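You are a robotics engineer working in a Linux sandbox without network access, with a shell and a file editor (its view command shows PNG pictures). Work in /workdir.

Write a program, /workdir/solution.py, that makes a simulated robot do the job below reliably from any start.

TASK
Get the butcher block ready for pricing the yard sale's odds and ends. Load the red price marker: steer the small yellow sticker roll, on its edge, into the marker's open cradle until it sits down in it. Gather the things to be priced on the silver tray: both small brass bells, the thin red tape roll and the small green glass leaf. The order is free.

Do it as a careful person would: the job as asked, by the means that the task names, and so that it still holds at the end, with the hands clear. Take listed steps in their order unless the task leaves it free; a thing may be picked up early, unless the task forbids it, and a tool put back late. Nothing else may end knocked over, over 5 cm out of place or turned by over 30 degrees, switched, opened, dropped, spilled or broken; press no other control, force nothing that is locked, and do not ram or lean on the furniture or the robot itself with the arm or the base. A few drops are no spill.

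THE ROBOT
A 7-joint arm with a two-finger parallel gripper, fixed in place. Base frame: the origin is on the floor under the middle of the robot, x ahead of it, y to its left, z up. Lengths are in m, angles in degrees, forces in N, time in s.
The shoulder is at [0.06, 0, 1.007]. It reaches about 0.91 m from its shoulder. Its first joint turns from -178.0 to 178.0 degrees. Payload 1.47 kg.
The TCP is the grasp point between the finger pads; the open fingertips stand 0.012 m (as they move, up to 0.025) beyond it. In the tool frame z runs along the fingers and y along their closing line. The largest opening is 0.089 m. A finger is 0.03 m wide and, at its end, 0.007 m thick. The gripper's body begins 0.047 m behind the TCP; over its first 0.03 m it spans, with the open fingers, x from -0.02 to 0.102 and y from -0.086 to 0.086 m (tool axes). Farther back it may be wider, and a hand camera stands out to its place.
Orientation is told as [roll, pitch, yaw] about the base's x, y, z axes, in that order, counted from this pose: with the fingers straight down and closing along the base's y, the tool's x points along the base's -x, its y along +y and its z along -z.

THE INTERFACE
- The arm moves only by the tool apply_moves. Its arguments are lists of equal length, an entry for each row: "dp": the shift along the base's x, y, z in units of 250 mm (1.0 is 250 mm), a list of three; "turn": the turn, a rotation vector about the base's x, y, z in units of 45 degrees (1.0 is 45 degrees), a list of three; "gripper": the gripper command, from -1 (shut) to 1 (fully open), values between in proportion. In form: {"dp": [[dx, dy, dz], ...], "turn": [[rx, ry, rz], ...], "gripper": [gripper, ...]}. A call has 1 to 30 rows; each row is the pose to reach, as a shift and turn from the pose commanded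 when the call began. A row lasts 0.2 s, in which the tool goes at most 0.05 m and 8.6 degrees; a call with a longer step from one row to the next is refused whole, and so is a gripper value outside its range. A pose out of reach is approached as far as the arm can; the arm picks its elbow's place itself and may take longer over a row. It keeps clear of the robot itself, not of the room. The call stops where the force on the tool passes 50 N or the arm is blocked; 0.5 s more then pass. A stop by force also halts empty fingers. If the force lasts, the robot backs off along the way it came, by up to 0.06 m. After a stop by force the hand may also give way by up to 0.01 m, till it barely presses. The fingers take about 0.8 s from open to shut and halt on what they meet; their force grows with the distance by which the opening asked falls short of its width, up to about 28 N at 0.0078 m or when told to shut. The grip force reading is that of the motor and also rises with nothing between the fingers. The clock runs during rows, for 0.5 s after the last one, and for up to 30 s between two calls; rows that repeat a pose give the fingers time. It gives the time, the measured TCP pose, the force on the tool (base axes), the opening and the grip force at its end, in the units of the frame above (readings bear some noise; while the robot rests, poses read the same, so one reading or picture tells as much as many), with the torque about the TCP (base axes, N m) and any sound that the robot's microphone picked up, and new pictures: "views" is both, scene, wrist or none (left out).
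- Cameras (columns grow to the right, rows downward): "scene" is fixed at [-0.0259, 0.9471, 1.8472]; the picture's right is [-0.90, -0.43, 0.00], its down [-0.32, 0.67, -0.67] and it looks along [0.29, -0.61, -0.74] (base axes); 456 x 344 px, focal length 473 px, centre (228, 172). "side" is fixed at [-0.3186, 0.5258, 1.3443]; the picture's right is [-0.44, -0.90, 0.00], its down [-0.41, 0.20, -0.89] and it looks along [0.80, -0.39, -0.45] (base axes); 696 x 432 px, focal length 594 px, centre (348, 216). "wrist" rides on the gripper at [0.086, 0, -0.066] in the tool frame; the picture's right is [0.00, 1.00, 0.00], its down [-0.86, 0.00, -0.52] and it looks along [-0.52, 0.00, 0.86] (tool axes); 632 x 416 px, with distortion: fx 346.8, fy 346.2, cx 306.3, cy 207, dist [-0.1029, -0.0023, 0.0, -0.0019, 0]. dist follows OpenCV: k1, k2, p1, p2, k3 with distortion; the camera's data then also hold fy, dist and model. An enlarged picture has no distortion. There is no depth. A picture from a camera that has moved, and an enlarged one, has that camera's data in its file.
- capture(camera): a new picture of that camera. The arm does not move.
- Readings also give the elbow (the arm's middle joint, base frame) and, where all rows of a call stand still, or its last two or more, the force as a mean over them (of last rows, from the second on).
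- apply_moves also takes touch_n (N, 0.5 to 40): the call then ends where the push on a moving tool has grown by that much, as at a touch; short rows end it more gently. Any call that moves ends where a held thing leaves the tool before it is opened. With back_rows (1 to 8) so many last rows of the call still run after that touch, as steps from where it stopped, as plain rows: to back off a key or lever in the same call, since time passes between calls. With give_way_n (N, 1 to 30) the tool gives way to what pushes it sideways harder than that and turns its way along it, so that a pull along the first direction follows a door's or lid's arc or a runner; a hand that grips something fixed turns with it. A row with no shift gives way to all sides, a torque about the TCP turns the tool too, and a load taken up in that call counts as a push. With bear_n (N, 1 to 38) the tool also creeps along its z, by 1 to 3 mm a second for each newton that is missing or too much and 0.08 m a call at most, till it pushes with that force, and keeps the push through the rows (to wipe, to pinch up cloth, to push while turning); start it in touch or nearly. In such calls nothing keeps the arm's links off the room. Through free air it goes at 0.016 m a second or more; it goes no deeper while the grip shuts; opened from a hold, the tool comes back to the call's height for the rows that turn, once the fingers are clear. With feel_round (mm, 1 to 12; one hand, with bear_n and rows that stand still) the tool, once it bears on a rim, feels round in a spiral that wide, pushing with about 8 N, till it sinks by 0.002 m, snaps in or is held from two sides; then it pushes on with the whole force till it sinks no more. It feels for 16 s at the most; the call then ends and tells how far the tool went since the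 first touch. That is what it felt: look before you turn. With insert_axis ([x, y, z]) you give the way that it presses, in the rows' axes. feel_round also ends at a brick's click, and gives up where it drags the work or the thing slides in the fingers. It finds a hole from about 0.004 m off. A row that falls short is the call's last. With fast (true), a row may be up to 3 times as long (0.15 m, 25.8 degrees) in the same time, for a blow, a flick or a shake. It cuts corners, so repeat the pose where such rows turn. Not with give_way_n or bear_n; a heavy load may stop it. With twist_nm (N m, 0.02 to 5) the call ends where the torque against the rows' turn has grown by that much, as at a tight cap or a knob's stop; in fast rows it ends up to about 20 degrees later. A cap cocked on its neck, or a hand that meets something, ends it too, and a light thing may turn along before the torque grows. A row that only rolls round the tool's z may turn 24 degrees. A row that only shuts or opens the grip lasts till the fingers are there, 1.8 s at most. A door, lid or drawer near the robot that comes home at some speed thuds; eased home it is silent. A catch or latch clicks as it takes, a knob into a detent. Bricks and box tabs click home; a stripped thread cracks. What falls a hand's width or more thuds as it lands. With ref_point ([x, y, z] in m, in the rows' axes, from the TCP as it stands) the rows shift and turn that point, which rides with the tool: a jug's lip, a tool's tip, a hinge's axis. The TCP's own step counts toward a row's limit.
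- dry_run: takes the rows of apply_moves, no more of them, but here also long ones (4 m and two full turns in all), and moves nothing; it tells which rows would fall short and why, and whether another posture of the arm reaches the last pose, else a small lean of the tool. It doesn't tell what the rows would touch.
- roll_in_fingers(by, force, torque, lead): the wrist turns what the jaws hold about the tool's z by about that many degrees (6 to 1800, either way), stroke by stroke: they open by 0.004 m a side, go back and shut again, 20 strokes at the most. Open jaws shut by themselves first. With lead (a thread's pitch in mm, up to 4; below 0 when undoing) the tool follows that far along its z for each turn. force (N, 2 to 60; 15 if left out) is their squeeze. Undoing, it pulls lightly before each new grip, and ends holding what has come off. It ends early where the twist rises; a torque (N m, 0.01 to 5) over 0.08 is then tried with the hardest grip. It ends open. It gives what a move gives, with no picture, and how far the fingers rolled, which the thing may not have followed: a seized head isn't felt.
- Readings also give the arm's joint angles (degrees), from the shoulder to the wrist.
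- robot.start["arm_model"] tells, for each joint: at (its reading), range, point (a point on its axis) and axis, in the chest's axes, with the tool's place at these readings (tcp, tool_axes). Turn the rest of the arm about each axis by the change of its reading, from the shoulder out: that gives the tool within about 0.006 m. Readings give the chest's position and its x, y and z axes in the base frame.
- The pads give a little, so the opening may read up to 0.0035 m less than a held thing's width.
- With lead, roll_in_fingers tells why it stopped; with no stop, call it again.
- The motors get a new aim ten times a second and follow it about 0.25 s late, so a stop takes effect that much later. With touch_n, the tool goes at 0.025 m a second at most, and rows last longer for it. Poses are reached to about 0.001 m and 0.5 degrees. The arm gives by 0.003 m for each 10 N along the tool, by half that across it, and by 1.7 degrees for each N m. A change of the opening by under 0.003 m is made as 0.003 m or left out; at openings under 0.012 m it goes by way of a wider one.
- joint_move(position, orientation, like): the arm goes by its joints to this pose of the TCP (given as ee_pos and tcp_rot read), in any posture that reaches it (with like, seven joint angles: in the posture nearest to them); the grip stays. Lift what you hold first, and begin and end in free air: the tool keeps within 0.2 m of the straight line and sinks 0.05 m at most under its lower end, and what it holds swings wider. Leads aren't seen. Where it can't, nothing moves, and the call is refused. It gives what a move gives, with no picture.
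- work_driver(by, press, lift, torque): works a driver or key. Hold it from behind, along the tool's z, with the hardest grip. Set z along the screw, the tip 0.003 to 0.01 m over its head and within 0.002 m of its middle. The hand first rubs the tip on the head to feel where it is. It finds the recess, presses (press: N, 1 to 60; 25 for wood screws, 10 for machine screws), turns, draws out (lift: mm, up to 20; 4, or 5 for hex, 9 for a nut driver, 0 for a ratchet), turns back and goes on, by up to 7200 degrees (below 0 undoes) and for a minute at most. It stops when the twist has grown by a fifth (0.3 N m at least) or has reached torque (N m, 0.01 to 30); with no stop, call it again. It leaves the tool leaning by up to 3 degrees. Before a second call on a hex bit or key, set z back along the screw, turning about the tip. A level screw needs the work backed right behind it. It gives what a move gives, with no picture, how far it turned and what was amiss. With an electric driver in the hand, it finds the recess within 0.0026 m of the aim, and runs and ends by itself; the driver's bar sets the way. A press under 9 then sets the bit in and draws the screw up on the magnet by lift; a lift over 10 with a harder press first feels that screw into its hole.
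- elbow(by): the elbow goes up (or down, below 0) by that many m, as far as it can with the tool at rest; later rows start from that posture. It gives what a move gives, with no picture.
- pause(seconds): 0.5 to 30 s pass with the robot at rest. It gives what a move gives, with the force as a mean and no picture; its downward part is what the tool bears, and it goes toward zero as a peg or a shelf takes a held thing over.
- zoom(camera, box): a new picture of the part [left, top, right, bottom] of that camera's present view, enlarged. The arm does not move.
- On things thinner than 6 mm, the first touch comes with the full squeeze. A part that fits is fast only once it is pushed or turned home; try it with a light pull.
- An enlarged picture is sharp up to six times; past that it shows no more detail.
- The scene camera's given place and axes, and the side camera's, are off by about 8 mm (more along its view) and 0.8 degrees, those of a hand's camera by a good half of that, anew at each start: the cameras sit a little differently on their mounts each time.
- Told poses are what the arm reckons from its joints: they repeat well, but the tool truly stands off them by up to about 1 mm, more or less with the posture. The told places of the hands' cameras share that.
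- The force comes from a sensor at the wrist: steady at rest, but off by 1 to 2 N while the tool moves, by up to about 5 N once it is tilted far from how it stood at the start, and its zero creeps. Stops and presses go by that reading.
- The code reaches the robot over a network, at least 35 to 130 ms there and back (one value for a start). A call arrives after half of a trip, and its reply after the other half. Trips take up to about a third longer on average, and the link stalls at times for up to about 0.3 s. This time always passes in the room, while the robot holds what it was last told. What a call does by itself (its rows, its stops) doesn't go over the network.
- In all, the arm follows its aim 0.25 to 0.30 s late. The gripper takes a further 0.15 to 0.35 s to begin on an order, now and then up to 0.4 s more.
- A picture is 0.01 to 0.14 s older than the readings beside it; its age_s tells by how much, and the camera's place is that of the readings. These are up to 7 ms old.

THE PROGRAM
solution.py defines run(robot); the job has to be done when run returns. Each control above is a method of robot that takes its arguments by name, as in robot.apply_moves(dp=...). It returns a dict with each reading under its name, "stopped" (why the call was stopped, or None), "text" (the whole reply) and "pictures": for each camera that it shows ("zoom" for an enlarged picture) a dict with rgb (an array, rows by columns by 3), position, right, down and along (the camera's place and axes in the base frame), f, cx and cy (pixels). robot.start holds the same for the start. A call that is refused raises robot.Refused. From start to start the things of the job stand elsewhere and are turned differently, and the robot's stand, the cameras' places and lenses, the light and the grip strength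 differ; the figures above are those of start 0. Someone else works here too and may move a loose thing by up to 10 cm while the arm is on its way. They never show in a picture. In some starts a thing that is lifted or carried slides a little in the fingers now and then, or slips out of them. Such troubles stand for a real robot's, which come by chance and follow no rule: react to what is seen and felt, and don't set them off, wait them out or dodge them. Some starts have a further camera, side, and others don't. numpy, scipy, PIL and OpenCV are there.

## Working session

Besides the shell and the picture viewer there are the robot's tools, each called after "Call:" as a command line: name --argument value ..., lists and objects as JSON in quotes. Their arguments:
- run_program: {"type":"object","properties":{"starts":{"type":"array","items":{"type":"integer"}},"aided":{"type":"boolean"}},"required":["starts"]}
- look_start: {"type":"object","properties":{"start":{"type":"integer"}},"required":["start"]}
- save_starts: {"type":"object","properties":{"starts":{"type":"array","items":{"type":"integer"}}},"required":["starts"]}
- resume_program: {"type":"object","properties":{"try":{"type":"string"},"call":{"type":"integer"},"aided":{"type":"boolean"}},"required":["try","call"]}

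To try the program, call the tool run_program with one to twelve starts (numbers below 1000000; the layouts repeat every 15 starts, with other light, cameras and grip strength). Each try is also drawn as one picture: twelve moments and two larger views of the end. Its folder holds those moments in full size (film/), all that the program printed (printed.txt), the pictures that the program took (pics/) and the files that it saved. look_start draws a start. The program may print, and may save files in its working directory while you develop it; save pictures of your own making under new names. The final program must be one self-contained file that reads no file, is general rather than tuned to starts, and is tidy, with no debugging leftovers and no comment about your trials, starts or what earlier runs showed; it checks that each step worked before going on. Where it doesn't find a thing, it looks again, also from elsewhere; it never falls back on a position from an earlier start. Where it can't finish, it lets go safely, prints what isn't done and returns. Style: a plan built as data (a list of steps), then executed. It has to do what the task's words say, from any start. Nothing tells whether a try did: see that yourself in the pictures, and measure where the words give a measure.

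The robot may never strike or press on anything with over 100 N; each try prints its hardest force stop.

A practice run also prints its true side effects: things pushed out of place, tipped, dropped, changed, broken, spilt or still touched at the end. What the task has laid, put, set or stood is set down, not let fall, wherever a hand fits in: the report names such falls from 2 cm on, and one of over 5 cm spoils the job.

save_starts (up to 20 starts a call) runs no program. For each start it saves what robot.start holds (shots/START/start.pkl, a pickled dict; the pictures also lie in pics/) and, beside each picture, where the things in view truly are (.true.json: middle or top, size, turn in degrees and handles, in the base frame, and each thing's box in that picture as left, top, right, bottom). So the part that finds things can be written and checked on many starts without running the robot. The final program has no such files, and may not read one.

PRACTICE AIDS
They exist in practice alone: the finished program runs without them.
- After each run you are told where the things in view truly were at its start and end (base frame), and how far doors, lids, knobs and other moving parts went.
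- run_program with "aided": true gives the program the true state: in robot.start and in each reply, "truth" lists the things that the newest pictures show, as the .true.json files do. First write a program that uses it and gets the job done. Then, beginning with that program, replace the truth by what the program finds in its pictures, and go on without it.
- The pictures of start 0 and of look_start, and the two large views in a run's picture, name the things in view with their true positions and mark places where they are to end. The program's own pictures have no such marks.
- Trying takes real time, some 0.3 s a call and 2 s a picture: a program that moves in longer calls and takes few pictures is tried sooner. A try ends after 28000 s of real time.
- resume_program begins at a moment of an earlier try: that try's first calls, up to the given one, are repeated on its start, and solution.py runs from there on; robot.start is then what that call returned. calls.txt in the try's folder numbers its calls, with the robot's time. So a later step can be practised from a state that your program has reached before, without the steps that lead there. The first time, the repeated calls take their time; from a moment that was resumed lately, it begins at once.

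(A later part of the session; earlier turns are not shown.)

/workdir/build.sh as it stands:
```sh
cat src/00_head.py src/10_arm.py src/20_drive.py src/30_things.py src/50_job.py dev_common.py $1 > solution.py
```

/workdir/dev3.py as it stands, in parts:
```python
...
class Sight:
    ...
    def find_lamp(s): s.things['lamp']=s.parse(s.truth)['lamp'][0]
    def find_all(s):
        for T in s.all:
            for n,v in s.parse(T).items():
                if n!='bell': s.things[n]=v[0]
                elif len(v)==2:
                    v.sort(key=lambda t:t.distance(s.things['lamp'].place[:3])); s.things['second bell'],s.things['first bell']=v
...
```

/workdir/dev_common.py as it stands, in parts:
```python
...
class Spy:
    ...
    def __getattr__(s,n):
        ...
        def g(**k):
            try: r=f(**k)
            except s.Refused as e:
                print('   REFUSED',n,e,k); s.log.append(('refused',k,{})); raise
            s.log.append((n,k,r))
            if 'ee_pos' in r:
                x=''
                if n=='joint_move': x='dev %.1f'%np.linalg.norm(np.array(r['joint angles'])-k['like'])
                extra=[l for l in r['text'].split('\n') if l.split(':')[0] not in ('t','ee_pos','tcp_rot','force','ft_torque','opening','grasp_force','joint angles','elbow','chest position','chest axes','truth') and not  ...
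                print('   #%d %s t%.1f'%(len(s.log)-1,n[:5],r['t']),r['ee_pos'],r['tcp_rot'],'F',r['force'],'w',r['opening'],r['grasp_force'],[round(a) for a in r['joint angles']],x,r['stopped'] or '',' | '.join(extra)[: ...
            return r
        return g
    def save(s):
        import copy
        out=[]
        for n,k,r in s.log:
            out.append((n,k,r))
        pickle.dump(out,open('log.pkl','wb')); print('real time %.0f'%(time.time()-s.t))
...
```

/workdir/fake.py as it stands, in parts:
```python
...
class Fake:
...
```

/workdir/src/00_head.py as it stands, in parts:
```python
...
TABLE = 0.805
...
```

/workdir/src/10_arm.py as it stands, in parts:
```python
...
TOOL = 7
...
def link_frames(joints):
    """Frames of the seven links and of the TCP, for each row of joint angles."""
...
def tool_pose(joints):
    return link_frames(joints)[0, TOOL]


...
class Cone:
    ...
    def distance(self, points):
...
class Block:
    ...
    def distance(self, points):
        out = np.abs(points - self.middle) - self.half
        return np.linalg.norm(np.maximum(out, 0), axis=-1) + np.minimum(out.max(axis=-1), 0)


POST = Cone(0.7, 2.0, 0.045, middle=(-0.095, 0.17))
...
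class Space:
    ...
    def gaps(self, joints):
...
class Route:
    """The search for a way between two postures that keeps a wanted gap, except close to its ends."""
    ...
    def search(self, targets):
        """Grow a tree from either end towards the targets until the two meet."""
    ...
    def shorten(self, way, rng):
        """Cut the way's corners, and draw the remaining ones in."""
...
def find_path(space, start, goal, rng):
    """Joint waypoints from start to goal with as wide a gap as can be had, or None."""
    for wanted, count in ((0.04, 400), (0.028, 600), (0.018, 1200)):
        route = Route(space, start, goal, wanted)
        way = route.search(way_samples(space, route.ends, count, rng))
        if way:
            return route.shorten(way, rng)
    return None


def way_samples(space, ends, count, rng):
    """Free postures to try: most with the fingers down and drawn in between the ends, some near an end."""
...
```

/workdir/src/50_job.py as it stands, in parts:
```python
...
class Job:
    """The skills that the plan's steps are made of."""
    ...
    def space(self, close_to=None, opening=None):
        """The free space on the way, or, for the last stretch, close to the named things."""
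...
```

```bash
cd /workdir && sh build.sh dev3.py && cat t5.py; OMP_NUM_THREADS=1 V=1 timeout 500 python3 fake.py 6 2>&1 | cut -c1-220 | head -60
```

```text
from fake import *
f=Fake(2); job=Job(f); job.sight.find_lamp(); sp=job.space(); rng=np.random.default_rng(0)
a=np.array([-85.,-41,108,62,8,129,127]); b=np.array([-76.,11,45,87,22,113,-131])
print(link_frames([a,b])[:,TOOL,:3,3], sp.gaps(np.linspace(a,b,12)).round(3))
S=way_samples(sp,np.array([a,b]),400,rng); print(len(S)); print(S[:6].round())
f=Fake(6); job=Job(f); job.sight.find_lamp(); sp=job.space(); rng=np.random.default_rng(0)
a=np.array([-65.,10,-1,82,19,124,-151]); b=np.array([11.,9,25,84,-22,123,151])
print(link_frames([a,b])[:,TOOL,:3,3], sp.gaps(np.linspace(a,b,12)).round(3))
S=way_samples(sp,np.array([a,b]),400,rng); print(len(S)); print(S[:6].round())
== start 6
    path [-48. -22.  -2. 116.  -1.  86. 130.] [-53.  13.   0.  86.  41.  79. -90.] ends [0.036 0.05 ] -> [0.036, 0.05] 0.1s
    path [-53.  13.   0.  86.  41.  79. -90.] [ -75.   -5.   -3.  102.   28.  112. -134.] ends [0.053 0.091] -> [0.043] 0.1s
    path [ -75.   -5.   -3.  102.   28.  112. -134.] [-18. -15.  55. 106. -21. 105. 122.] ends [0.091 0.04 ] -> None 4.6s
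    path [ -75.   -5.   -3.  102.   28.  112. -134.] [ 65. -17. -12. 115. -35. 108. 126.] ends [0.091 0.048] -> [0.044, 0.021, 0.019, 0.038] 6.0s
    path [ 65. -17. -12. 115. -35. 108. 126.] [ 36.  10. -21.  91. -37.  73.  86.] ends [0.048 0.037] -> [0.033] 1.0s
STEP sticker roll cpu 13
    path [ 36.  10. -21.  91. -37.  73.  86.] [  1. -13.   0. 147.  -2.  21.   3.] ends [0.037 0.042] -> [0.036, 0.03, 0.029] 1.0s
    grasp price sticker roll yaw -180 lean 25 [  1.   3.   0. 145.  -3.   8.   4.]
    path [  1. -10.   0. 147.  -2.  18.   3.] [ -5. -15.  21. 139.  -3.  30.  19.] ends [0.047 0.037] -> [0.033] 0.2s
DONE sticker roll
STEP first bell cpu 15
    path [ -5. -15.  22. 139.  -3.  31.  19.] [-53.  59.  49.  57. -37.  65. -14.] ends [0.04 0.04] -> None 2.1s
    path [ -5. -15.  22. 139.  -3.  31.  19.] [-56.  60.  50.  58. -31.  61. 147.] ends [0.04  0.053] -> None 2.0s
    path [ -5. -15.  22. 139.  -3.  31.  19.] [-53.  59.  49.  57. -37.  65. -14.] ends [0.04 0.04] -> None 2.1s
    path [ -5. -15.  22. 139.  -3.  31.  19.] [-56.  60.  50.  58. -31.  61. 147.] ends [0.04  0.053] -> None 2.9s
    path [ -5. -15.  22. 139.  -3.  31.  19.] [-51.  47.  26.  74.   6.  43. -54.] ends [0.04  0.014] -> None 2.6s
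first bell: there is no free way to the place
    path [ -5. -15.  22. 139.  -3.  31.  19.] [-53.  59.  49.  57. -37.  65. -14.] ends [0.04 0.04] -> None 2.8s
    path [ -5. -15.  22. 139.  -3.  31.  19.] [-56.  60.  50.  58. -31.  61. 147.] ends [0.04  0.053] -> None 2.2s
    path [ -5. -15.  22. 139.  -3.  31.  19.] [-53.  59.  49.  57. -37.  65. -14.] ends [0.04 0.04] -> None 1.9s
    path [ -5. -15.  22. 139.  -3.  31.  19.] [-56.  60.  50.  58. -31.  61. 147.] ends [0.04  0.053] -> None 2.6s
    path [ -5. -15.  22. 139.  -3.  31.  19.] [-51.  47.  26.  74.   6.  43. -54.] ends [0.04  0.014] -> None 2.6s
first bell: there is no free way to the place
    path [ -5. -15.  22. 139.  -3.  31.  19.] [-53.  59.  49.  57. -37.  65. -14.] ends [0.04 0.04] -> None 2.9s
    path [ -5. -15.  22. 139.  -3.  31.  19.] [-56.  60.  50.  58. -31.  61. 147.] ends [0.04  0.053] -> None 2.6s
    path [ -5. -15.  22. 139.  -3.  31.  19.] [-53.  59.  49.  57. -37.  65. -14.] ends [0.04 0.04] -> None 3.2s
    path [ -5. -15.  22. 139.  -3.  31.  19.] [-56.  60.  50.  58. -31.  61. 147.] ends [0.04  0.053] -> None 2.9s
    path [ -5. -15.  22. 139.  -3.  31.  19.] [-51.  47.  26.  74.   6.  43. -54.] ends [0.04  0.014] -> None 2.5s
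first bell: there is no free way to the place
    path [ -5. -15.  22. 139.  -3.  31.  19.] [-53.  59.  49.  57. -37.  65. -14.] ends [0.04 0.04] -> None 2.6s
    path [ -5. -15.  22. 139.  -3.  31.  19.] [-56.  60.  50.  58. -31.  61. 147.] ends [0.04  0.053] -> None 2.6s
    path [ -5. -15.  22. 139.  -3.  31.  19.] [-53.  59.  49.  57. -37.  65. -14.] ends [0.04 0.04] -> None 2.7s
    path [ -5. -15.  22. 139.  -3.  31.  19.] [-56.  60.  50.  58. -31.  61. 147.] ends [0.04  0.053] -> None 2.5s
    path [ -5. -15.  22. 139.  -3.  31.  19.] [-51.  47.  26.  74.   6.  43. -54.] ends [0.04  0.014] -> None 2.6s
first bell: there is no free way to the place
NOT DONE first bell
STEP second bell cpu 68
    path [ -5. -15.  22. 139.  -3.  31.  19.] [-39.  -5.  -2. 135.  13.  48. 101.] ends [0.04  0.038] -> [0.018, 0.019, 0.018, 0.038] 2.8s
    grasp small brass bell yaw 30 lean 10 [-38.   4.  -0. 138.  16.  35.  99.]
    path [-39.  -3.  -1. 136.  13.  45. 101.] [  35.   52.  -49.   69.   26.   65. -127.] ends [0.035 0.021] -> None 2.1s
    path [-39.  -3.  -1. 136.  13.  45. 101.] [  35.   52.  -49.   69.   26.   65. -127.] ends [0.035 0.021] -> None 2.2s
    path [-39.  -3.  -1. 136.  13.  45. 101.] [  35.   52.  -49.   69.   26.   65. -127.] ends [0.035 0.021] -> None 2.2s
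    path [-39.  -3.  -1. 136.  13.  45. 101.] [  35.   52.  -49.   69.   26.   65. -127.] ends [0.035 0.021] -> None 2.2s
    path [-39.  -3.  -1. 136.  13.  45. 101.] [  35.   52.  -49.   69.   26.   65. -127.] ends [0.035 0.021] -> None 2.2s
second bell: there is no free way to the place
    path [-39.  -3.  -1. 136.  13.  45. 101.] [  35.   52.  -49.   69.   26.   65. -127.] ends [0.035 0.021] -> None 2.5s
    path [-39.  -3.  -1. 136.  13.  45. 101.] [  35.   52.  -49.   69.   26.   65. -127.] ends [0.035 0.021] -> None 2.8s
    path [-39.  -3.  -1. 136.  13.  45. 101.] [  35.   52.  -49.   69.   26.   65. -127.] ends [0.035 0.021] -> None 2.4s
    path [-39.  -3.  -1. 136.  13.  45. 101.] [  35.   52.  -49.   69.   26.   65. -127.] ends [0.035 0.021] -> None 3.1s
    path [-39.  -3.  -1. 136.  13.  45. 101.] [  35.   52.  -49.   69.   26.   65. -127.] ends [0.035 0.021] -> None 2.4s
second bell: there is no free way to the place
    path [-39.  -3.  -1. 136.  13.  45. 101.] [  35.   52.  -49.   69.   26.   65. -127.] ends [0.035 0.021] -> None 1.7s
    path [-39.  -3.  -1. 136.  13.  45. 101.] [  35.   52.  -49.   69.   26.   65. -127.] ends [0.035 0.021] -> None 1.6s
    path [-39.  -3.  -1. 136.  13.  45. 101.] [  35.   52.  -49.   69.   26.   65. -127.] ends [0.035 0.021] -> [0.025, 0.021, 0.025, 0.018, 0.02, 0.02] 2.2s
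DONE second bell
STEP red tape roll cpu 103
    path [  35.   52.  -49.   69.   26.   65. -127.] [  37.  -41.  -16.  147.  -11.   74. -107.] ends [0.021 0.026] -> [0.021, 0.031, 0.026] 1.0s
    grasp electrical tape roll yaw -45 lean 0 [  36.  -38.  -19.  157.  -13.   60. -107.]
    path [  37.  -41.  -17.  149.  -11.   71. -107.] [ 43.  44. -49.  79.  34.  72. 112.] ends [0.025 0.038] -> None 1.4s
```

View /workdir/shots/6/pics/000_scene.png

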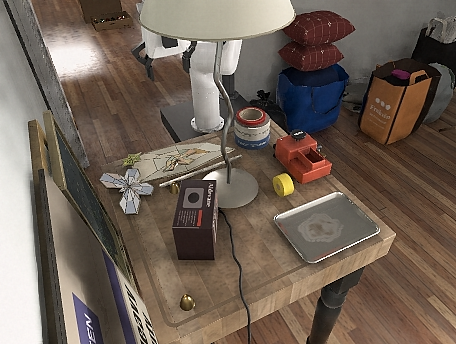

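```bash
cd /workdir && cat > t6.py <<'E'
from fake import *
f=Fake(6); job=Job(f); job.sight.find_lamp(); job.sight.find_all(); job.level=TABLE+0.015
f.w=job.arm.opening=0.048
sp=job.space(); rng=np.random.default_rng(0)
def why(sp,q):
    fr=link_frames(q); c=fr[:,sp.links]; P=((c[...,:3,:3]@sp.balls[:,:3,None])[...,0]+c[...,:3,3])[0]; r=sp.balls[:,3]; hand=sp.links==TOOL
    out={}
    for n,t in job.things.items():
        if t.shape.tall: d=t.distance(P)-r-np.where(hand,0,.012)
        else: d=np.where(hand,2*(t.distance(P)-r),9)
        out[n]=(round(float(d.min()),3),int(sp.links[d.argmin()]))
    out['post']=(round(float((POST.distance(P)-r-.01).min()),3),0)
    return sorted(out.items(),key=lambda k:k[1][0])[:3]
a=np.array([-5.,-15,22,139,-3,31,19]); b=np.array([-56.,60,50,58,-31,61,147])
for w,n in ((0.018,8000),(0.012,4000),(0.005,3000)):
    t=time.time(); R=Route(sp,a,b,w); S=way_samples(sp,R.ends,n,rng); way=R.search(S); print(w,len(S),way is not None,time.time()-t)
    if way:
        way=[a]+R.shorten(way,rng)
        for x,y in zip(way,way[1:]):
            for q in np.linspace(x,y,5): print(q.round(),tool_pose(q)[:3,3].round(3),sp.gaps(q).round(3),why(sp,q))
        break
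E
OMP_NUM_THREADS=1 python3 t6.py
```

```text
0.018 1417 True 8.947622299194336
[ -5. -15.  22. 139.  -3.  31.  19.] [0.518 0.127 0.977] [0.042] [('lamp', (0.042, 4)), ('post', (0.049, 0)), ('price marker', (0.116, 7))]
[ -7. -16.  22. 140.  -1.  34.  38.] [0.506 0.105 0.968] [0.038] [('lamp', (0.038, 4)), ('post', (0.049, 0)), ('price marker', (0.086, 7))]
[ -9. -18.  21. 141.   1.  37.  57.] [0.492 0.084 0.96 ] [0.037] [('lamp', (0.037, 4)), ('post', (0.049, 0)), ('price marker', (0.072, 7))]
[-11. -19.  21. 143.   2.  40.  76.] [0.478 0.065 0.952] [0.036] [('lamp', (0.036, 4)), ('post', (0.049, 0)), ('price marker', (0.073, 7))]
[-13. -20.  20. 144.   4.  43.  95.] [0.462 0.048 0.944] [0.032] [('lamp', (0.032, 5)), ('post', (0.047, 0)), ('price marker', (0.076, 7))]
[-13. -20.  20. 144.   4.  43.  95.] [0.462 0.048 0.944] [0.032] [('lamp', (0.032, 5)), ('post', (0.047, 0)), ('price marker', (0.076, 7))]
[-17. -22.  19. 145.   5.  47.  98.] [0.443 0.011 0.937] [0.024] [('lamp', (0.024, 7)), ('post', (0.043, 0)), ('price marker', (0.105, 7))]
[-21. -23.  18. 146.   6.  52. 102.] [ 0.421 -0.021  0.93 ] [0.027] [('lamp', (0.027, 5)), ('post', (0.038, 0)), ('tape stack', (0.104, 7))]
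[-26. -24.  18. 147.   7.  56. 106.] [ 0.397 -0.049  0.925] [0.022] [('lamp', (0.022, 7)), ('post', (0.034, 0)), ('tape stack', (0.098, 7))]
[-30. -26.  17. 148.   8.  60. 110.] [ 0.37  -0.071  0.92 ] [0.024] [('lamp', (0.024, 7)), ('post', (0.029, 0)), ('tape stack', (0.102, 7))]
[-30. -26.  17. 148.   8.  60. 110.] [ 0.37  -0.071  0.92 ] [0.024] [('lamp', (0.024, 7)), ('post', (0.029, 0)), ('tape stack', (0.102, 7))]
[-34. -24.  15. 148.   7.  58. 111.] [ 0.369 -0.1    0.916] [0.018] [('lamp', (0.018, 5)), ('post', (0.034, 0)), ('tape stack', (0.151, 7))]
[-37. -23.  14. 148.   6.  56. 112.] [ 0.364 -0.13   0.913] [0.023] [('lamp', (0.023, 5)), ('post', (0.037, 0)), ('tape stack', (0.191, 7))]
[-41. -22.  13. 148.   6.  54. 114.] [ 0.357 -0.159  0.909] [0.028] [('lamp', (0.028, 7)), ('post', (0.04, 0)), ('second bell', (0.17, 7))]
[-45. -21.  11. 148.   5.  52. 115.] [ 0.346 -0.188  0.905] [0.044] [('lamp', (0.044, 7)), ('post', (0.044, 0)), ('second bell', (0.138, 7))]
[-45. -21.  11. 148.   5.  52. 115.] [ 0.346 -0.188  0.905] [0.044] [('lamp', (0.044, 7)), ('post', (0.044, 0)), ('second bell', (0.138, 7))]
[-52. -14.  16. 142.   2.  53. 113.] [ 0.356 -0.223  0.905] [0.042] [('lamp', (0.042, 4)), ('post', (0.07, 0)), ('second bell', (0.105, 7))]
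[-59.  -8.  20. 136.  -2.  54. 110.] [ 0.365 -0.258  0.903] [0.03] [('lamp', (0.03, 4)), ('post', (0.097, 0)), ('second bell', (0.102, 7))]
[-66.  -1.  25. 129.  -5.  54. 108.] [ 0.373 -0.294  0.899] [0.023] [('lamp', (0.023, 3)), ('second bell', (0.118, 7)), ('post', (0.12, 0))]
[-73.   6.  29. 123.  -8.  55. 105.] [ 0.377 -0.333  0.895] [0.029] [('lamp', (0.029, 3)), ('post', (0.119, 0)), ('second bell', (0.142, 7))]
[-73.   6.  29. 123.  -8.  55. 105.] [ 0.377 -0.333  0.895] [0.029] [('lamp', (0.029, 3)), ('post', (0.119, 0)), ('second bell', (0.142, 7))]
[-74.  12.  32. 117. -10.  56. 107.] [ 0.412 -0.341  0.892] [0.023] [('lamp', (0.023, 3)), ('post', (0.119, 0)), ('second bell', (0.125, 7))]
[-74.  18.  35. 111. -12.  56. 109.] [ 0.446 -0.349  0.888] [0.023] [('lamp', (0.023, 3)), ('post', (0.119, 0)), ('carton', (0.134, 7))]
[-75.  25.  38. 105. -15.  57. 111.] [ 0.478 -0.357  0.886] [0.029] [('lamp', (0.029, 3)), ('post', (0.119, 0)), ('carton', (0.126, 7))]
[-76.  31.  41.  98. -17.  57. 113.] [ 0.508 -0.367  0.883] [0.04] [('lamp', (0.04, 3)), ('post', (0.119, 0)), ('carton', (0.124, 7))]
[-76.  31.  41.  98. -17.  57. 113.] [ 0.508 -0.367  0.883] [0.04] [('lamp', (0.04, 3)), ('post', (0.119, 0)), ('carton', (0.124, 7))]
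[-73.  35.  43.  92. -19.  58. 116.] [ 0.547 -0.37   0.897] [0.036] [('lamp', (0.036, 3)), ('carton', (0.106, 7)), ('post', (0.119, 0))]
[-71.  39.  45.  85. -21.  58. 120.] [ 0.583 -0.374  0.91 ] [0.033] [('lamp', (0.033, 3)), ('carton', (0.082, 7)), ('post', (0.119, 0))]
[-69.  43.  46.  79. -23.  59. 123.] [ 0.615 -0.377  0.922] [0.034] [('lamp', (0.034, 3)), ('carton', (0.057, 7)), ('post', (0.12, 0))]
[-67.  48.  48.  73. -25.  59. 126.] [ 0.644 -0.382  0.932] [0.037] [('lamp', (0.037, 3)), ('carton', (0.048, 7)), ('post', (0.12, 0))]
[-67.  48.  48.  73. -25.  59. 126.] [ 0.644 -0.382  0.932] [0.037] [('lamp', (0.037, 3)), ('carton', (0.048, 7)), ('post', (0.12, 0))]
[-64.  51.  48.  69. -27.  60. 131.] [ 0.664 -0.372  0.926] [0.027] [('carton', (0.027, 7)), ('lamp', (0.038, 3)), ('post', (0.12, 0))]
[-61.  54.  49.  65. -28.  60. 137.] [ 0.683 -0.362  0.919] [0.028] [('carton', (0.028, 7)), ('lamp', (0.043, 3)), ('post', (0.121, 0))]
[-59.  57.  49.  62. -30.  61. 142.] [ 0.701 -0.351  0.91 ] [0.038] [('carton', (0.038, 7)), ('lamp', (0.048, 3)), ('post', (0.121, 0))]
[-56.  60.  50.  58. -31.  61. 147.] [ 0.718 -0.34   0.899] [0.049] [('carton', (0.049, 7)), ('lamp', (0.056, 3)), ('first bell', (0.088, 7))]
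```

```bash
cd /workdir && python3 - <<'E'
import re
s=open('src/10_arm.py').read()
s=s.replace("((0.04, 400), (0.028, 600), (0.018, 1200))","((0.04, 400), (0.028, 1200), (0.018, 9000))")
open('src/10_arm.py','w').write(s)
s=open('dev_common.py').read()
s=s.replace("print('   #%d","s.out('   #%d").replace("    def save(s):","    def out(s,*a):\n        with open('spy.txt','a') as f: print(*a,file=f)\n    def save(s):")
s=s.replace("                extra=","                if r['stopped'] and 'force on the tool changed' not in r['stopped']: print('#%d'%(len(s.log)-1),r['stopped'])\n                extra=")
open('dev_common.py','w').write(s)
E
sh build.sh dev3.py; OMP_NUM_THREADS=1 timeout 550 python3 fake.py 6 2>&1 | cut -c1-220 | head -40
```

```text
== start 6
STEP sticker roll cpu 15
    grasp price sticker roll yaw -180 lean 25 [  1.   3.   0. 145.  -3.   8.   4.]
DONE sticker roll
STEP first bell cpu 19
    grasp small brass bell yaw -180 lean 15 [-44.  72.  45.  41. -39.  64. -17.]
    path [-51.  61.  48.  55. -38.  64. -14.] [ 29.  57. -48.  58.  20.  76.  83.] ends [0.044 0.009] -> None 9.2s
    path [-51.  61.  48.  55. -38.  64. -14.] [ 29.  57. -48.  58.  20.  76.  83.] ends [0.044 0.009] -> None 8.8s
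    path [-51.  61.  48.  55. -38.  64. -14.] [ 29.  57. -48.  58.  20.  76.  83.] ends [0.044 0.009] -> None 8.5s
    path [-51.  61.  48.  55. -38.  64. -14.] [ 29.  57. -48.  58.  20.  76.  83.] ends [0.044 0.009] -> None 8.5s
    path [-51.  61.  48.  55. -38.  64. -14.] [ 29.  57. -48.  58.  20.  76.  83.] ends [0.044 0.009] -> None 8.4s
first bell: there is no free way to the place
DONE first bell
STEP second bell cpu 89
    grasp small brass bell yaw 30 lean 10 [ 19.   8. -57. 137.  27.  37.  91.]
    path [ 21.  -7. -60. 136.   4.  44. 108.] [  35.   52.  -49.   69.   26.   65. -127.] ends [0.036 0.021] -> None 13.4s
DONE second bell
STEP red tape roll cpu 131
    grasp electrical tape roll yaw -45 lean 0 [  36.  -38.  -19.  157.  -13.   60. -107.]
    path [  37.  -41.  -17.  149.  -11.   71. -107.] [ 43.  44. -49.  79.  34.  72. 112.] ends [0.025 0.038] -> None 8.4s
    path [  37.  -41.  -17.  149.  -11.   71. -107.] [  31.   56.  -47.   55.   38.   81. -126.] ends [0.025 0.023] -> None 8.3s
    path [  37.  -41.  -17.  149.  -11.   71. -107.] [ 43.  44. -49.  79.  34.  72. 112.] ends [0.025 0.038] -> None 8.2s
    path [  37.  -41.  -17.  149.  -11.   71. -107.] [  31.   56.  -47.   55.   38.   81. -126.] ends [0.025 0.023] -> None 8.5s
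DONE red tape roll
STEP glass leaf cpu 175
    grasp leaf suncatcher yaw 120 lean 0 [-17.  -7. -45. 148.  -8.  37.   4.]
glass leaf: there is no free way to the place
glass leaf: there is no free way to the place
glass leaf: there is no free way to the place
glass leaf: there is no free way to the place
NOT DONE glass leaf
robot time 209 calls 125 least lamp gap 0.009 cpu 187
```

Call:
run_program --starts '[17,24,29,18]' --aided true

```text
start 17: the program ran to its end; ended at 347 s after 188 calls; force stops 0; side effects: none; picture: runs/009_start17/film.png
truly, at the start (base frame, m): price sticker roll middle [0.39, 0.21, 0.833], turned 0.0 degrees; price marker cradle top [0.28, 0.179, 0.854], turned 0.0 degrees; electrical tape roll middle [0.347, -0.049, 0.895], turned 0.0 degrees; silver tray middle [0.36, 0.36, 0.811], turned 0.0 degrees; small brass bell middle [0.697, 0.421, 0.819], turned -140.0 degrees; small brass bell middle [0.65, 0.065, 0.819], turned 14.0 degrees; leaf suncatcher middle [0.725, -0.115, 0.812], turned 30.0 degrees; wavy table lamp middle [0.528, 0.126, 1.14], turned 0.0 degrees; price marker plunger middle [0.28, 0.11, 0.901], slid to -0.0 (shut 0.0, open 0.014); packing tape roll middle [0.345, -0.044, 0.865], turned 40.0 degrees; price marker middle [0.28, 0.122, 0.842], turned 0.0 degrees; price dial middle [0.22, 0.13, 0.847], turned to 0.0 degrees (shut 0.0, open 140.0); masking tape roll middle [0.343, -0.046, 0.823], turned 0.0 degrees; hanging rod middle [0.55, 0.028, 0.809], turned 3.0 degrees
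truly, at the end (base frame, m): price sticker roll middle [0.28, 0.182, 0.883], turned 0.0 degrees; price marker cradle top [0.28, 0.179, 0.854], turned 0.0 degrees; electrical tape roll middle [0.311, 0.359, 0.816], turned -28.0 degrees; silver tray middle [0.36, 0.36, 0.811], turned 0.0 degrees; small brass bell middle [0.43, 0.394, 0.824], turned -155.0 degrees; small brass bell middle [0.38, 0.395, 0.824], turned -106.0 degrees; leaf suncatcher middle [0.415, 0.33, 0.812], turned 134.0 degrees; price marker plunger middle [0.28, 0.11, 0.901], slid to -0.0 (shut 0.0, open 0.014); wavy table lamp middle [0.528, 0.126, 1.14], turned 0.0 degrees; price dial middle [0.22, 0.13, 0.847], turned to 0.0 degrees (shut 0.0, open 140.0); price marker middle [0.28, 0.122, 0.842], turned 0.0 degrees
truly, parts that move: price marker plunger slides from 0 (shut) to 14 (open) mm: -0 at the start, -0 to -0 on the way, -0 at the end; price dial turns from 0 (shut) to 140 (open) degrees: 0 at the start, 0 to 0 on the way, 0 at the end
883], 'size': [0.03, 0.057, 0.057], 'yaw': 0.0, 'tilt': 22, 'foot_top_z': [0.846, 0.919]}
TILTED {'name': 'price sticker roll', 'centre': [0.28, 0.182, 0.883], 'size': [0.03, 0.057, 0.057], 'yaw': 0.0, 'tilt': 22, 'foot_top_z': [0.846, 0.919]}
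TILTED {'name': 'price sticker roll', 'centre': [0.28, 0.182, 0.883], 'size': [0.03, 0.057, 0.057], 'yaw': 0.0, 'tilt': 22, 'foot_top_z': [0.846, 0.919]}
sticker roll: the sticker roll is nowhere to be seen
NOT DONE sticker roll
STEP first bell cpu 31
TILTED {'name': 'price sticker roll', 'centre': [0.28, 0.182, 0.883], 'size': [0.03, 0.057, 0.057], 'yaw': 0.0, 'tilt': 22, 'foot_top_z': [0.846, 0.919]}
TILTED {'name': 'price sticker roll', 'centre': [0.28, 0.182, 0.883], 'size': [0.03, 0.057, 0.057], 'yaw': 0.0, 'tilt': 22, 'foot_top_z': [0.846, 0.919]}
TILTED {'name': 'price sticker roll', 'centre': [0.28, 0.182, 0.883], 'size': [0.03, 0.057, 0.057], 'yaw': 0.0, 'tilt': 22, 'foot_top_z': [0.846, 0.919]}
DONE first bell
STEP second bell cpu 46
TILTED {'name': 'price sticker roll', 'centre': [0.28, 0.182, 0.883], 'size': [0.03, 0.057, 0.057], 'yaw': 0.0, 'tilt': 22, 'foot_top_z': [0.846, 0.919]}
TILTED {'name': 'price sticker roll', 'centre': [0.28, 0.182, 0.883], 'size': [0.03, 0.057, 0.057], 'yaw': 0.0, 'tilt': 22, 'foot_top_z': [0.846, 0.919]}
TILTED {'name': 'price sticker roll', 'centre': [0.28, 0.182, 0.883], 'size': [0.03, 0.057, 0.057], 'yaw': 0.0, 'tilt': 22, 'foot_top_z': [0.846, 0.919]}
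DONE second bell
STEP red tape roll cpu 58
TILTED {'name': 'price sticker roll', 'centre': [0.28, 0.182, 0.883], 'size': [0.03, 0.057, 0.057], 'yaw': 0.0, 'tilt': 22, 'foot_top_z': [0.846, 0.919]}
TILTED {'name': 'price sticker roll', 'centre': [0.28, 0.182, 0.883], 'size': [0.03, 0.057, 0.057], 'yaw': 0.0, 'tilt': 22, 'foot_top_z': [0.846, 0.919]}
TILTED {'name': 'price sticker roll', 'centre': [0.28, 0.182, 0.883], 'size': [0.03, 0.057, 0.057], 'yaw': 0.0, 'tilt': 22, 'foot_top_z': [0.846, 0.919]}
DONE red tape roll
STEP glass leaf cpu 69
TILTED {'name': 'price sticker roll', 'centre': [0.28, 0.182, 0.883], 'size': [0.03, 0.057, 0.057], 'yaw': 0.0, 'tilt': 22, 'foot_top_z': [0.846, 0.919]}
TILTED {'name': 'price sticker roll', 'centre': [0.28, 0.182, 0.883], 'size': [0.03, 0.057, 0.057], 'yaw': 0.0, 'tilt': 22, 'foot_top_z': [0.846, 0.919]}
TILTED {'name': 'price sticker roll', 'centre': [0.28, 0.182, 0.883], 'size': [0.03, 0.057, 0.057], 'yaw': 0.0, 'tilt': 22, 'foot_top_z': [0.846, 0.919]}
DONE glass leaf
real time 1348

start 24: the program ran to its end; ended at 326 s after 196 calls; force stops 0; side effects: none; picture: runs/009_start24/film.png
truly, at the start (base frame, m): price sticker roll middle [0.39, 0.26, 0.833], turned 0.0 degrees; price marker cradle top [0.28, 0.229, 0.854], turned 0.0 degrees; electrical tape roll middle [0.347, 0.001, 0.895], turned 0.0 degrees; silver tray middle [0.36, 0.41, 0.811], turned 0.0 degrees; small brass bell middle [0.653, 0.425, 0.819], turned 33.0 degrees; small brass bell middle [0.65, 0.115, 0.819], turned 14.0 degrees; leaf suncatcher middle [0.725, -0.065, 0.812], turned 30.0 degrees; wavy table lamp middle [0.528, 0.176, 1.14], turned 0.0 degrees; price marker plunger middle [0.28, 0.16, 0.901], slid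 to -0.0 (shut 0.0, open 0.014); price marker middle [0.28, 0.172, 0.842], turned 0.0 degrees; price dial middle [0.22, 0.18, 0.847], turned to 0.0 degrees (shut 0.0, open 140.0); packing tape roll middle [0.345, 0.006, 0.865], turned 40.0 degrees; masking tape roll middle [0.343, 0.004, 0.823], turned 0.0 degrees; clock box middle [0.649, 0.291, 0.862], turned 62.0 degrees; hanging rod middle [0.55, 0.078, 0.809], turned 3.0 degrees; butcher block table middle [0.52, 0.207, 0.402], turned 0.0 degrees
truly, at the end (base frame, m): price sticker roll middle [0.28, 0.23, 0.882], turned 0.0 degrees; price marker cradle top [0.28, 0.229, 0.854], turned 0.0 degrees; electrical tape roll middle [0.31, 0.408, 0.816], turned -58.0 degrees; silver tray middle [0.36, 0.41, 0.811], turned 0.0 degrees; small brass bell middle [0.43, 0.452, 0.824], turned -42.0 degrees; small brass bell middle [0.38, 0.452, 0.824], turned 134.0 degrees; leaf suncatcher middle [0.417, 0.382, 0.812], turned 180.0 degrees; wavy table lamp middle [0.528, 0.176, 1.14], turned 0.0 degrees; price marker plunger middle [0.28, 0.16, 0.901], slid to -0.0 (shut 0.0, open 0.014); price marker middle [0.28, 0.172, 0.842], turned 0.0 degrees; price dial middle [0.22, 0.18, 0.847], turned to 0.0 degrees (shut 0.0, open 140.0)
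truly, parts that move: price marker plunger slides from 0 (shut) to 14 (open) mm: -0 at the start, -0 to -0 on the way, -0 at the end; price dial turns from 0 (shut) to 140 (open) degrees: 0 at the start, 0 to 0 on the way, 0 at the end
l', 'centre': [0.28, 0.23, 0.882], 'size': [0.03, 0.057, 0.057], 'yaw': 0.0, 'tilt': 23, 'foot_top_z': [0.845, 0.92]}
TILTED {'name': 'price sticker roll', 'centre': [0.28, 0.23, 0.882], 'size': [0.03, 0.057, 0.057], 'yaw': 0.0, 'tilt': 23, 'foot_top_z': [0.845, 0.92]}
TILTED {'name': 'price sticker roll', 'centre': [0.28, 0.23, 0.882], 'size': [0.03, 0.057, 0.057], 'yaw': 0.0, 'tilt': 23, 'foot_top_z': [0.845, 0.92]}
sticker roll: the sticker roll is nowhere to be seen
NOT DONE sticker roll
STEP first bell cpu 24
TILTED {'name': 'price sticker roll', 'centre': [0.28, 0.23, 0.882], 'size': [0.03, 0.057, 0.057], 'yaw': 0.0, 'tilt': 23, 'foot_top_z': [0.845, 0.92]}
TILTED {'name': 'price sticker roll', 'centre': [0.28, 0.23, 0.882], 'size': [0.03, 0.057, 0.057], 'yaw': 0.0, 'tilt': 23, 'foot_top_z': [0.845, 0.92]}
TILTED {'name': 'price sticker roll', 'centre': [0.28, 0.23, 0.882], 'size': [0.03, 0.057, 0.057], 'yaw': 0.0, 'tilt': 23, 'foot_top_z': [0.845, 0.92]}
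DONE first bell
STEP second bell cpu 39
TILTED {'name': 'price sticker roll', 'centre': [0.28, 0.23, 0.882], 'size': [0.03, 0.057, 0.057], 'yaw': 0.0, 'tilt': 23, 'foot_top_z': [0.845, 0.92]}
TILTED {'name': 'price sticker roll', 'centre': [0.28, 0.23, 0.882], 'size': [0.03, 0.057, 0.057], 'yaw': 0.0, 'tilt': 23, 'foot_top_z': [0.845, 0.92]}
TILTED {'name': 'price sticker roll', 'centre': [0.28, 0.23, 0.882], 'size': [0.03, 0.057, 0.057], 'yaw': 0.0, 'tilt': 23, 'foot_top_z': [0.845, 0.92]}
DONE second bell
STEP red tape roll cpu 46
TILTED {'name': 'price sticker roll', 'centre': [0.28, 0.23, 0.882], 'size': [0.03, 0.057, 0.057], 'yaw': 0.0, 'tilt': 23, 'foot_top_z': [0.845, 0.92]}
TILTED {'name': 'price sticker roll', 'centre': [0.28, 0.23, 0.882], 'size': [0.03, 0.057, 0.057], 'yaw': 0.0, 'tilt': 23, 'foot_top_z': [0.845, 0.92]}
TILTED {'name': 'price sticker roll', 'centre': [0.28, 0.23, 0.882], 'size': [0.03, 0.057, 0.057], 'yaw': 0.0, 'tilt': 23, 'foot_top_z': [0.845, 0.92]}
DONE red tape roll
STEP glass leaf cpu 51
TILTED {'name': 'price sticker roll', 'centre': [0.28, 0.23, 0.882], 'size': [0.03, 0.057, 0.057], 'yaw': 0.0, 'tilt': 23, 'foot_top_z': [0.845, 0.92]}
TILTED {'name': 'price sticker roll', 'centre': [0.28, 0.23, 0.882], 'size': [0.03, 0.057, 0.057], 'yaw': 0.0, 'tilt': 23, 'foot_top_z': [0.845, 0.92]}
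TILTED {'name': 'price sticker roll', 'centre': [0.28, 0.23, 0.882], 'size': [0.03, 0.057, 0.057], 'yaw': 0.0, 'tilt': 23, 'foot_top_z': [0.845, 0.92]}
DONE glass leaf
real time 1288

start 29: the program ran to its end; ended at 301 s after 185 calls; force stops 0; side effects: none; picture: runs/009_start29/film.png
truly, at the start (base frame, m): price sticker roll middle [0.44, 0.26, 0.833], turned 0.0 degrees; price marker cradle top [0.33, 0.229, 0.854], turned 0.0 degrees; electrical tape roll middle [0.397, 0.001, 0.895], turned 0.0 degrees; silver tray middle [0.465, 0.446, 0.811], turned -178.0 degrees; small brass bell middle [0.723, 0.444, 0.819], turned 106.0 degrees; small brass bell middle [0.7, 0.115, 0.819], turned 14.0 degrees; leaf suncatcher middle [0.775, -0.065, 0.812], turned 30.0 degrees; wavy table lamp middle [0.578, 0.176, 1.14], turned 0.0 degrees; price marker plunger middle [0.33, 0.16, 0.901], slid to -0.0 (shut 0.0, open 0.014); price marker middle [0.33, 0.172, 0.842], turned 0.0 degrees; price dial middle [0.27, 0.18, 0.847], turned to 0.0 degrees (shut 0.0, open 140.0); packing tape roll middle [0.395, 0.006, 0.865], turned 40.0 degrees; clock box middle [0.699, 0.291, 0.862], turned 62.0 degrees; masking tape roll middle [0.393, 0.004, 0.823], turned 0.0 degrees
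truly, at the end (base frame, m): price sticker roll middle [0.331, 0.229, 0.882], turned 0.0 degrees; price marker cradle top [0.33, 0.229, 0.854], turned 0.0 degrees; electrical tape roll middle [0.515, 0.446, 0.816], turned -135.0 degrees; silver tray middle [0.465, 0.446, 0.811], turned -178.0 degrees; small brass bell middle [0.397, 0.399, 0.824], turned -177.0 degrees; small brass bell middle [0.448, 0.403, 0.824], turned -44.0 degrees; leaf suncatcher middle [0.415, 0.465, 0.812], turned 122.0 degrees; wavy table lamp middle [0.578, 0.176, 1.14], turned 0.0 degrees; price marker plunger middle [0.33, 0.16, 0.901], slid to -0.0 (shut 0.0, open 0.014); price marker middle [0.33, 0.172, 0.842], turned 0.0 degrees; price dial middle [0.27, 0.18, 0.847], turned to 0.0 degrees (shut 0.0, open 140.0); clock box middle [0.699, 0.291, 0.862], turned 62.0 degrees
truly, parts that move: price marker plunger slides from 0 (shut) to 14 (open) mm: -0 at the start, -0 to -0 on the way, -0 at the end; price dial turns from 0 (shut) to 140 (open) degrees: 0 at the start, 0 to 0 on the way, 0 at the end
.882], 'size': [0.03, 0.057, 0.057], 'yaw': 0.0, 'tilt': 23, 'foot_top_z': [0.845, 0.92]}
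TILTED {'name': 'price sticker roll', 'centre': [0.331, 0.229, 0.882], 'size': [0.03, 0.057, 0.057], 'yaw': 0.0, 'tilt': 23, 'foot_top_z': [0.845, 0.92]}
TILTED {'name': 'price sticker roll', 'centre': [0.331, 0.229, 0.882], 'size': [0.03, 0.057, 0.057], 'yaw': 0.0, 'tilt': 23, 'foot_top_z': [0.845, 0.92]}
sticker roll: the sticker roll is nowhere to be seen
NOT DONE sticker roll
STEP first bell cpu 21
TILTED {'name': 'price sticker roll', 'centre': [0.331, 0.229, 0.882], 'size': [0.03, 0.057, 0.057], 'yaw': 0.0, 'tilt': 23, 'foot_top_z': [0.845, 0.92]}
TILTED {'name': 'price sticker roll', 'centre': [0.331, 0.229, 0.882], 'size': [0.03, 0.057, 0.057], 'yaw': 0.0, 'tilt': 23, 'foot_top_z': [0.845, 0.92]}
TILTED {'name': 'price sticker roll', 'centre': [0.331, 0.229, 0.882], 'size': [0.03, 0.057, 0.057], 'yaw': 0.0, 'tilt': 23, 'foot_top_z': [0.845, 0.92]}
DONE first bell
STEP second bell cpu 26
TILTED {'name': 'price sticker roll', 'centre': [0.331, 0.229, 0.882], 'size': [0.03, 0.057, 0.057], 'yaw': 0.0, 'tilt': 23, 'foot_top_z': [0.845, 0.92]}
TILTED {'name': 'price sticker roll', 'centre': [0.331, 0.229, 0.882], 'size': [0.03, 0.057, 0.057], 'yaw': 0.0, 'tilt': 23, 'foot_top_z': [0.845, 0.92]}
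TILTED {'name': 'price sticker roll', 'centre': [0.331, 0.229, 0.882], 'size': [0.03, 0.057, 0.057], 'yaw': 0.0, 'tilt': 23, 'foot_top_z': [0.845, 0.92]}
DONE second bell
STEP red tape roll cpu 35
TILTED {'name': 'price sticker roll', 'centre': [0.331, 0.229, 0.882], 'size': [0.03, 0.057, 0.057], 'yaw': 0.0, 'tilt': 23, 'foot_top_z': [0.845, 0.92]}
TILTED {'name': 'price sticker roll', 'centre': [0.331, 0.229, 0.882], 'size': [0.03, 0.057, 0.057], 'yaw': 0.0, 'tilt': 23, 'foot_top_z': [0.845, 0.92]}
TILTED {'name': 'price sticker roll', 'centre': [0.331, 0.229, 0.882], 'size': [0.03, 0.057, 0.057], 'yaw': 0.0, 'tilt': 23, 'foot_top_z': [0.845, 0.92]}
DONE red tape roll
STEP glass leaf cpu 41
TILTED {'name': 'price sticker roll', 'centre': [0.331, 0.229, 0.882], 'size': [0.03, 0.057, 0.057], 'yaw': 0.0, 'tilt': 23, 'foot_top_z': [0.845, 0.92]}
TILTED {'name': 'price sticker roll', 'centre': [0.331, 0.229, 0.882], 'size': [0.03, 0.057, 0.057], 'yaw': 0.0, 'tilt': 23, 'foot_top_z': [0.845, 0.92]}
TILTED {'name': 'price sticker roll', 'centre': [0.331, 0.229, 0.882], 'size': [0.03, 0.057, 0.057], 'yaw': 0.0, 'tilt': 23, 'foot_top_z': [0.845, 0.92]}
DONE glass leaf
real time 1178

start 18: the program ran to its end; ended at 358 s after 206 calls; force stops 0; side effects: none; picture: runs/009_start18/film.png
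truly, at the start (base frame, m): price sticker roll middle [0.44, 0.31, 0.833], turned 0.0 degrees; price marker cradle top [0.33, 0.279, 0.854], turned 0.0 degrees; electrical tape roll middle [0.397, 0.051, 0.895], turned 0.0 degrees; silver tray middle [0.382, 0.487, 0.811], turned 5.0 degrees; small brass bell middle [0.569, 0.458, 0.819], turned 115.0 degrees; small brass bell middle [0.7, 0.165, 0.819], turned 14.0 degrees; leaf suncatcher middle [0.775, -0.015, 0.812], turned 30.0 degrees; wavy table lamp middle [0.578, 0.226, 1.14], turned 0.0 degrees; price marker plunger middle [0.33, 0.21, 0.901], slid to -0.0 (shut 0.0, open 0.014); price marker middle [0.33, 0.222, 0.842], turned 0.0 degrees; price dial middle [0.27, 0.23, 0.847], turned to 0.0 degrees (shut 0.0, open 140.0)
truly, at the end (base frame, m): price sticker roll middle [0.33, 0.279, 0.882], turned 0.0 degrees; price marker cradle top [0.33, 0.279, 0.854], turned 0.0 degrees; electrical tape roll middle [0.335, 0.482, 0.816], turned -40.0 degrees; silver tray middle [0.382, 0.487, 0.811], turned 5.0 degrees; small brass bell middle [0.439, 0.534, 0.824], turned 121.0 degrees; small brass bell middle [0.394, 0.522, 0.824], turned 118.0 degrees; leaf suncatcher middle [0.434, 0.46, 0.812], turned 80.0 degrees; wavy table lamp middle [0.578, 0.226, 1.14], turned 0.0 degrees; price marker plunger middle [0.33, 0.21, 0.901], slid to -0.0 (shut 0.0, open 0.014); price marker middle [0.33, 0.222, 0.842], turned 0.0 degrees; price dial middle [0.27, 0.23, 0.847], turned to 0.0 degrees (shut 0.0, open 140.0); clock box middle [0.699, 0.341, 0.862], turned 62.0 degrees
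truly, parts that move: price marker plunger slides from 0 (shut) to 14 (open) mm: -0 at the start, -0 to -0 on the way, -0 at the end; price dial turns from 0 (shut) to 140 (open) degrees: 0 at the start, 0 to 0 on the way, 0 at the end
: 0.0, 'tilt': 23, 'foot_top_z': [0.845, 0.92]}
TILTED {'name': 'price sticker roll', 'centre': [0.33, 0.279, 0.882], 'size': [0.03, 0.057, 0.057], 'yaw': 0.0, 'tilt': 23, 'foot_top_z': [0.845, 0.92]}
MOVED first bell [0.4399 0.535  0.8162 0.    ] [0.439 0.534 0.81  0.   ]
DONE first bell
STEP second bell cpu 31
TILTED {'name': 'price sticker roll', 'centre': [0.33, 0.279, 0.882], 'size': [0.03, 0.057, 0.057], 'yaw': 0.0, 'tilt': 23, 'foot_top_z': [0.845, 0.92]}
TILTED {'name': 'price sticker roll', 'centre': [0.33, 0.279, 0.882], 'size': [0.03, 0.057, 0.057], 'yaw': 0.0, 'tilt': 23, 'foot_top_z': [0.845, 0.92]}
second bell: the second bell met something 10 mm over its place
TILTED {'name': 'price sticker roll', 'centre': [0.33, 0.279, 0.882], 'size': [0.03, 0.057, 0.057], 'yaw': 0.0, 'tilt': 23, 'foot_top_z': [0.845, 0.92]}
second bell: the second bell met something 9 mm over its place
TILTED {'name': 'price sticker roll', 'centre': [0.33, 0.279, 0.882], 'size': [0.03, 0.057, 0.057], 'yaw': 0.0, 'tilt': 23, 'foot_top_z': [0.845, 0.92]}
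second bell: the second bell met something 9 mm over its place
TILTED {'name': 'price sticker roll', 'centre': [0.33, 0.279, 0.882], 'size': [0.03, 0.057, 0.057], 'yaw': 0.0, 'tilt': 23, 'foot_top_z': [0.845, 0.92]}
#149 stopped in row 2: the held thing left the tool; the commanded pose is now the measured one
LOST second bell [0.3989 0.5242 0.8354]
second bell: the second bell is no longer in the fingers
NOT DONE second bell
STEP red tape roll cpu 39
TILTED {'name': 'price sticker roll', 'centre': [0.33, 0.279, 0.882], 'size': [0.03, 0.057, 0.057], 'yaw': 0.0, 'tilt': 23, 'foot_top_z': [0.845, 0.92]}
TILTED {'name': 'price sticker roll', 'centre': [0.33, 0.279, 0.882], 'size': [0.03, 0.057, 0.057], 'yaw': 0.0, 'tilt': 23, 'foot_top_z': [0.845, 0.92]}
TILTED {'name': 'price sticker roll', 'centre': [0.33, 0.279, 0.882], 'size': [0.03, 0.057, 0.057], 'yaw': 0.0, 'tilt': 23, 'foot_top_z': [0.845, 0.92]}
DONE red tape roll
STEP glass leaf cpu 45
TILTED {'name': 'price sticker roll', 'centre': [0.33, 0.279, 0.882], 'size': [0.03, 0.057, 0.057], 'yaw': 0.0, 'tilt': 23, 'foot_top_z': [0.845, 0.92]}
TILTED {'name': 'price sticker roll', 'centre': [0.33, 0.279, 0.882], 'size': [0.03, 0.057, 0.057], 'yaw': 0.0, 'tilt': 23, 'foot_top_z': [0.845, 0.92]}
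TILTED {'name': 'price sticker roll', 'centre': [0.33, 0.279, 0.882], 'size': [0.03, 0.057, 0.057], 'yaw': 0.0, 'tilt': 23, 'foot_top_z': [0.845, 0.92]}
DONE glass leaf
real time 1407
```

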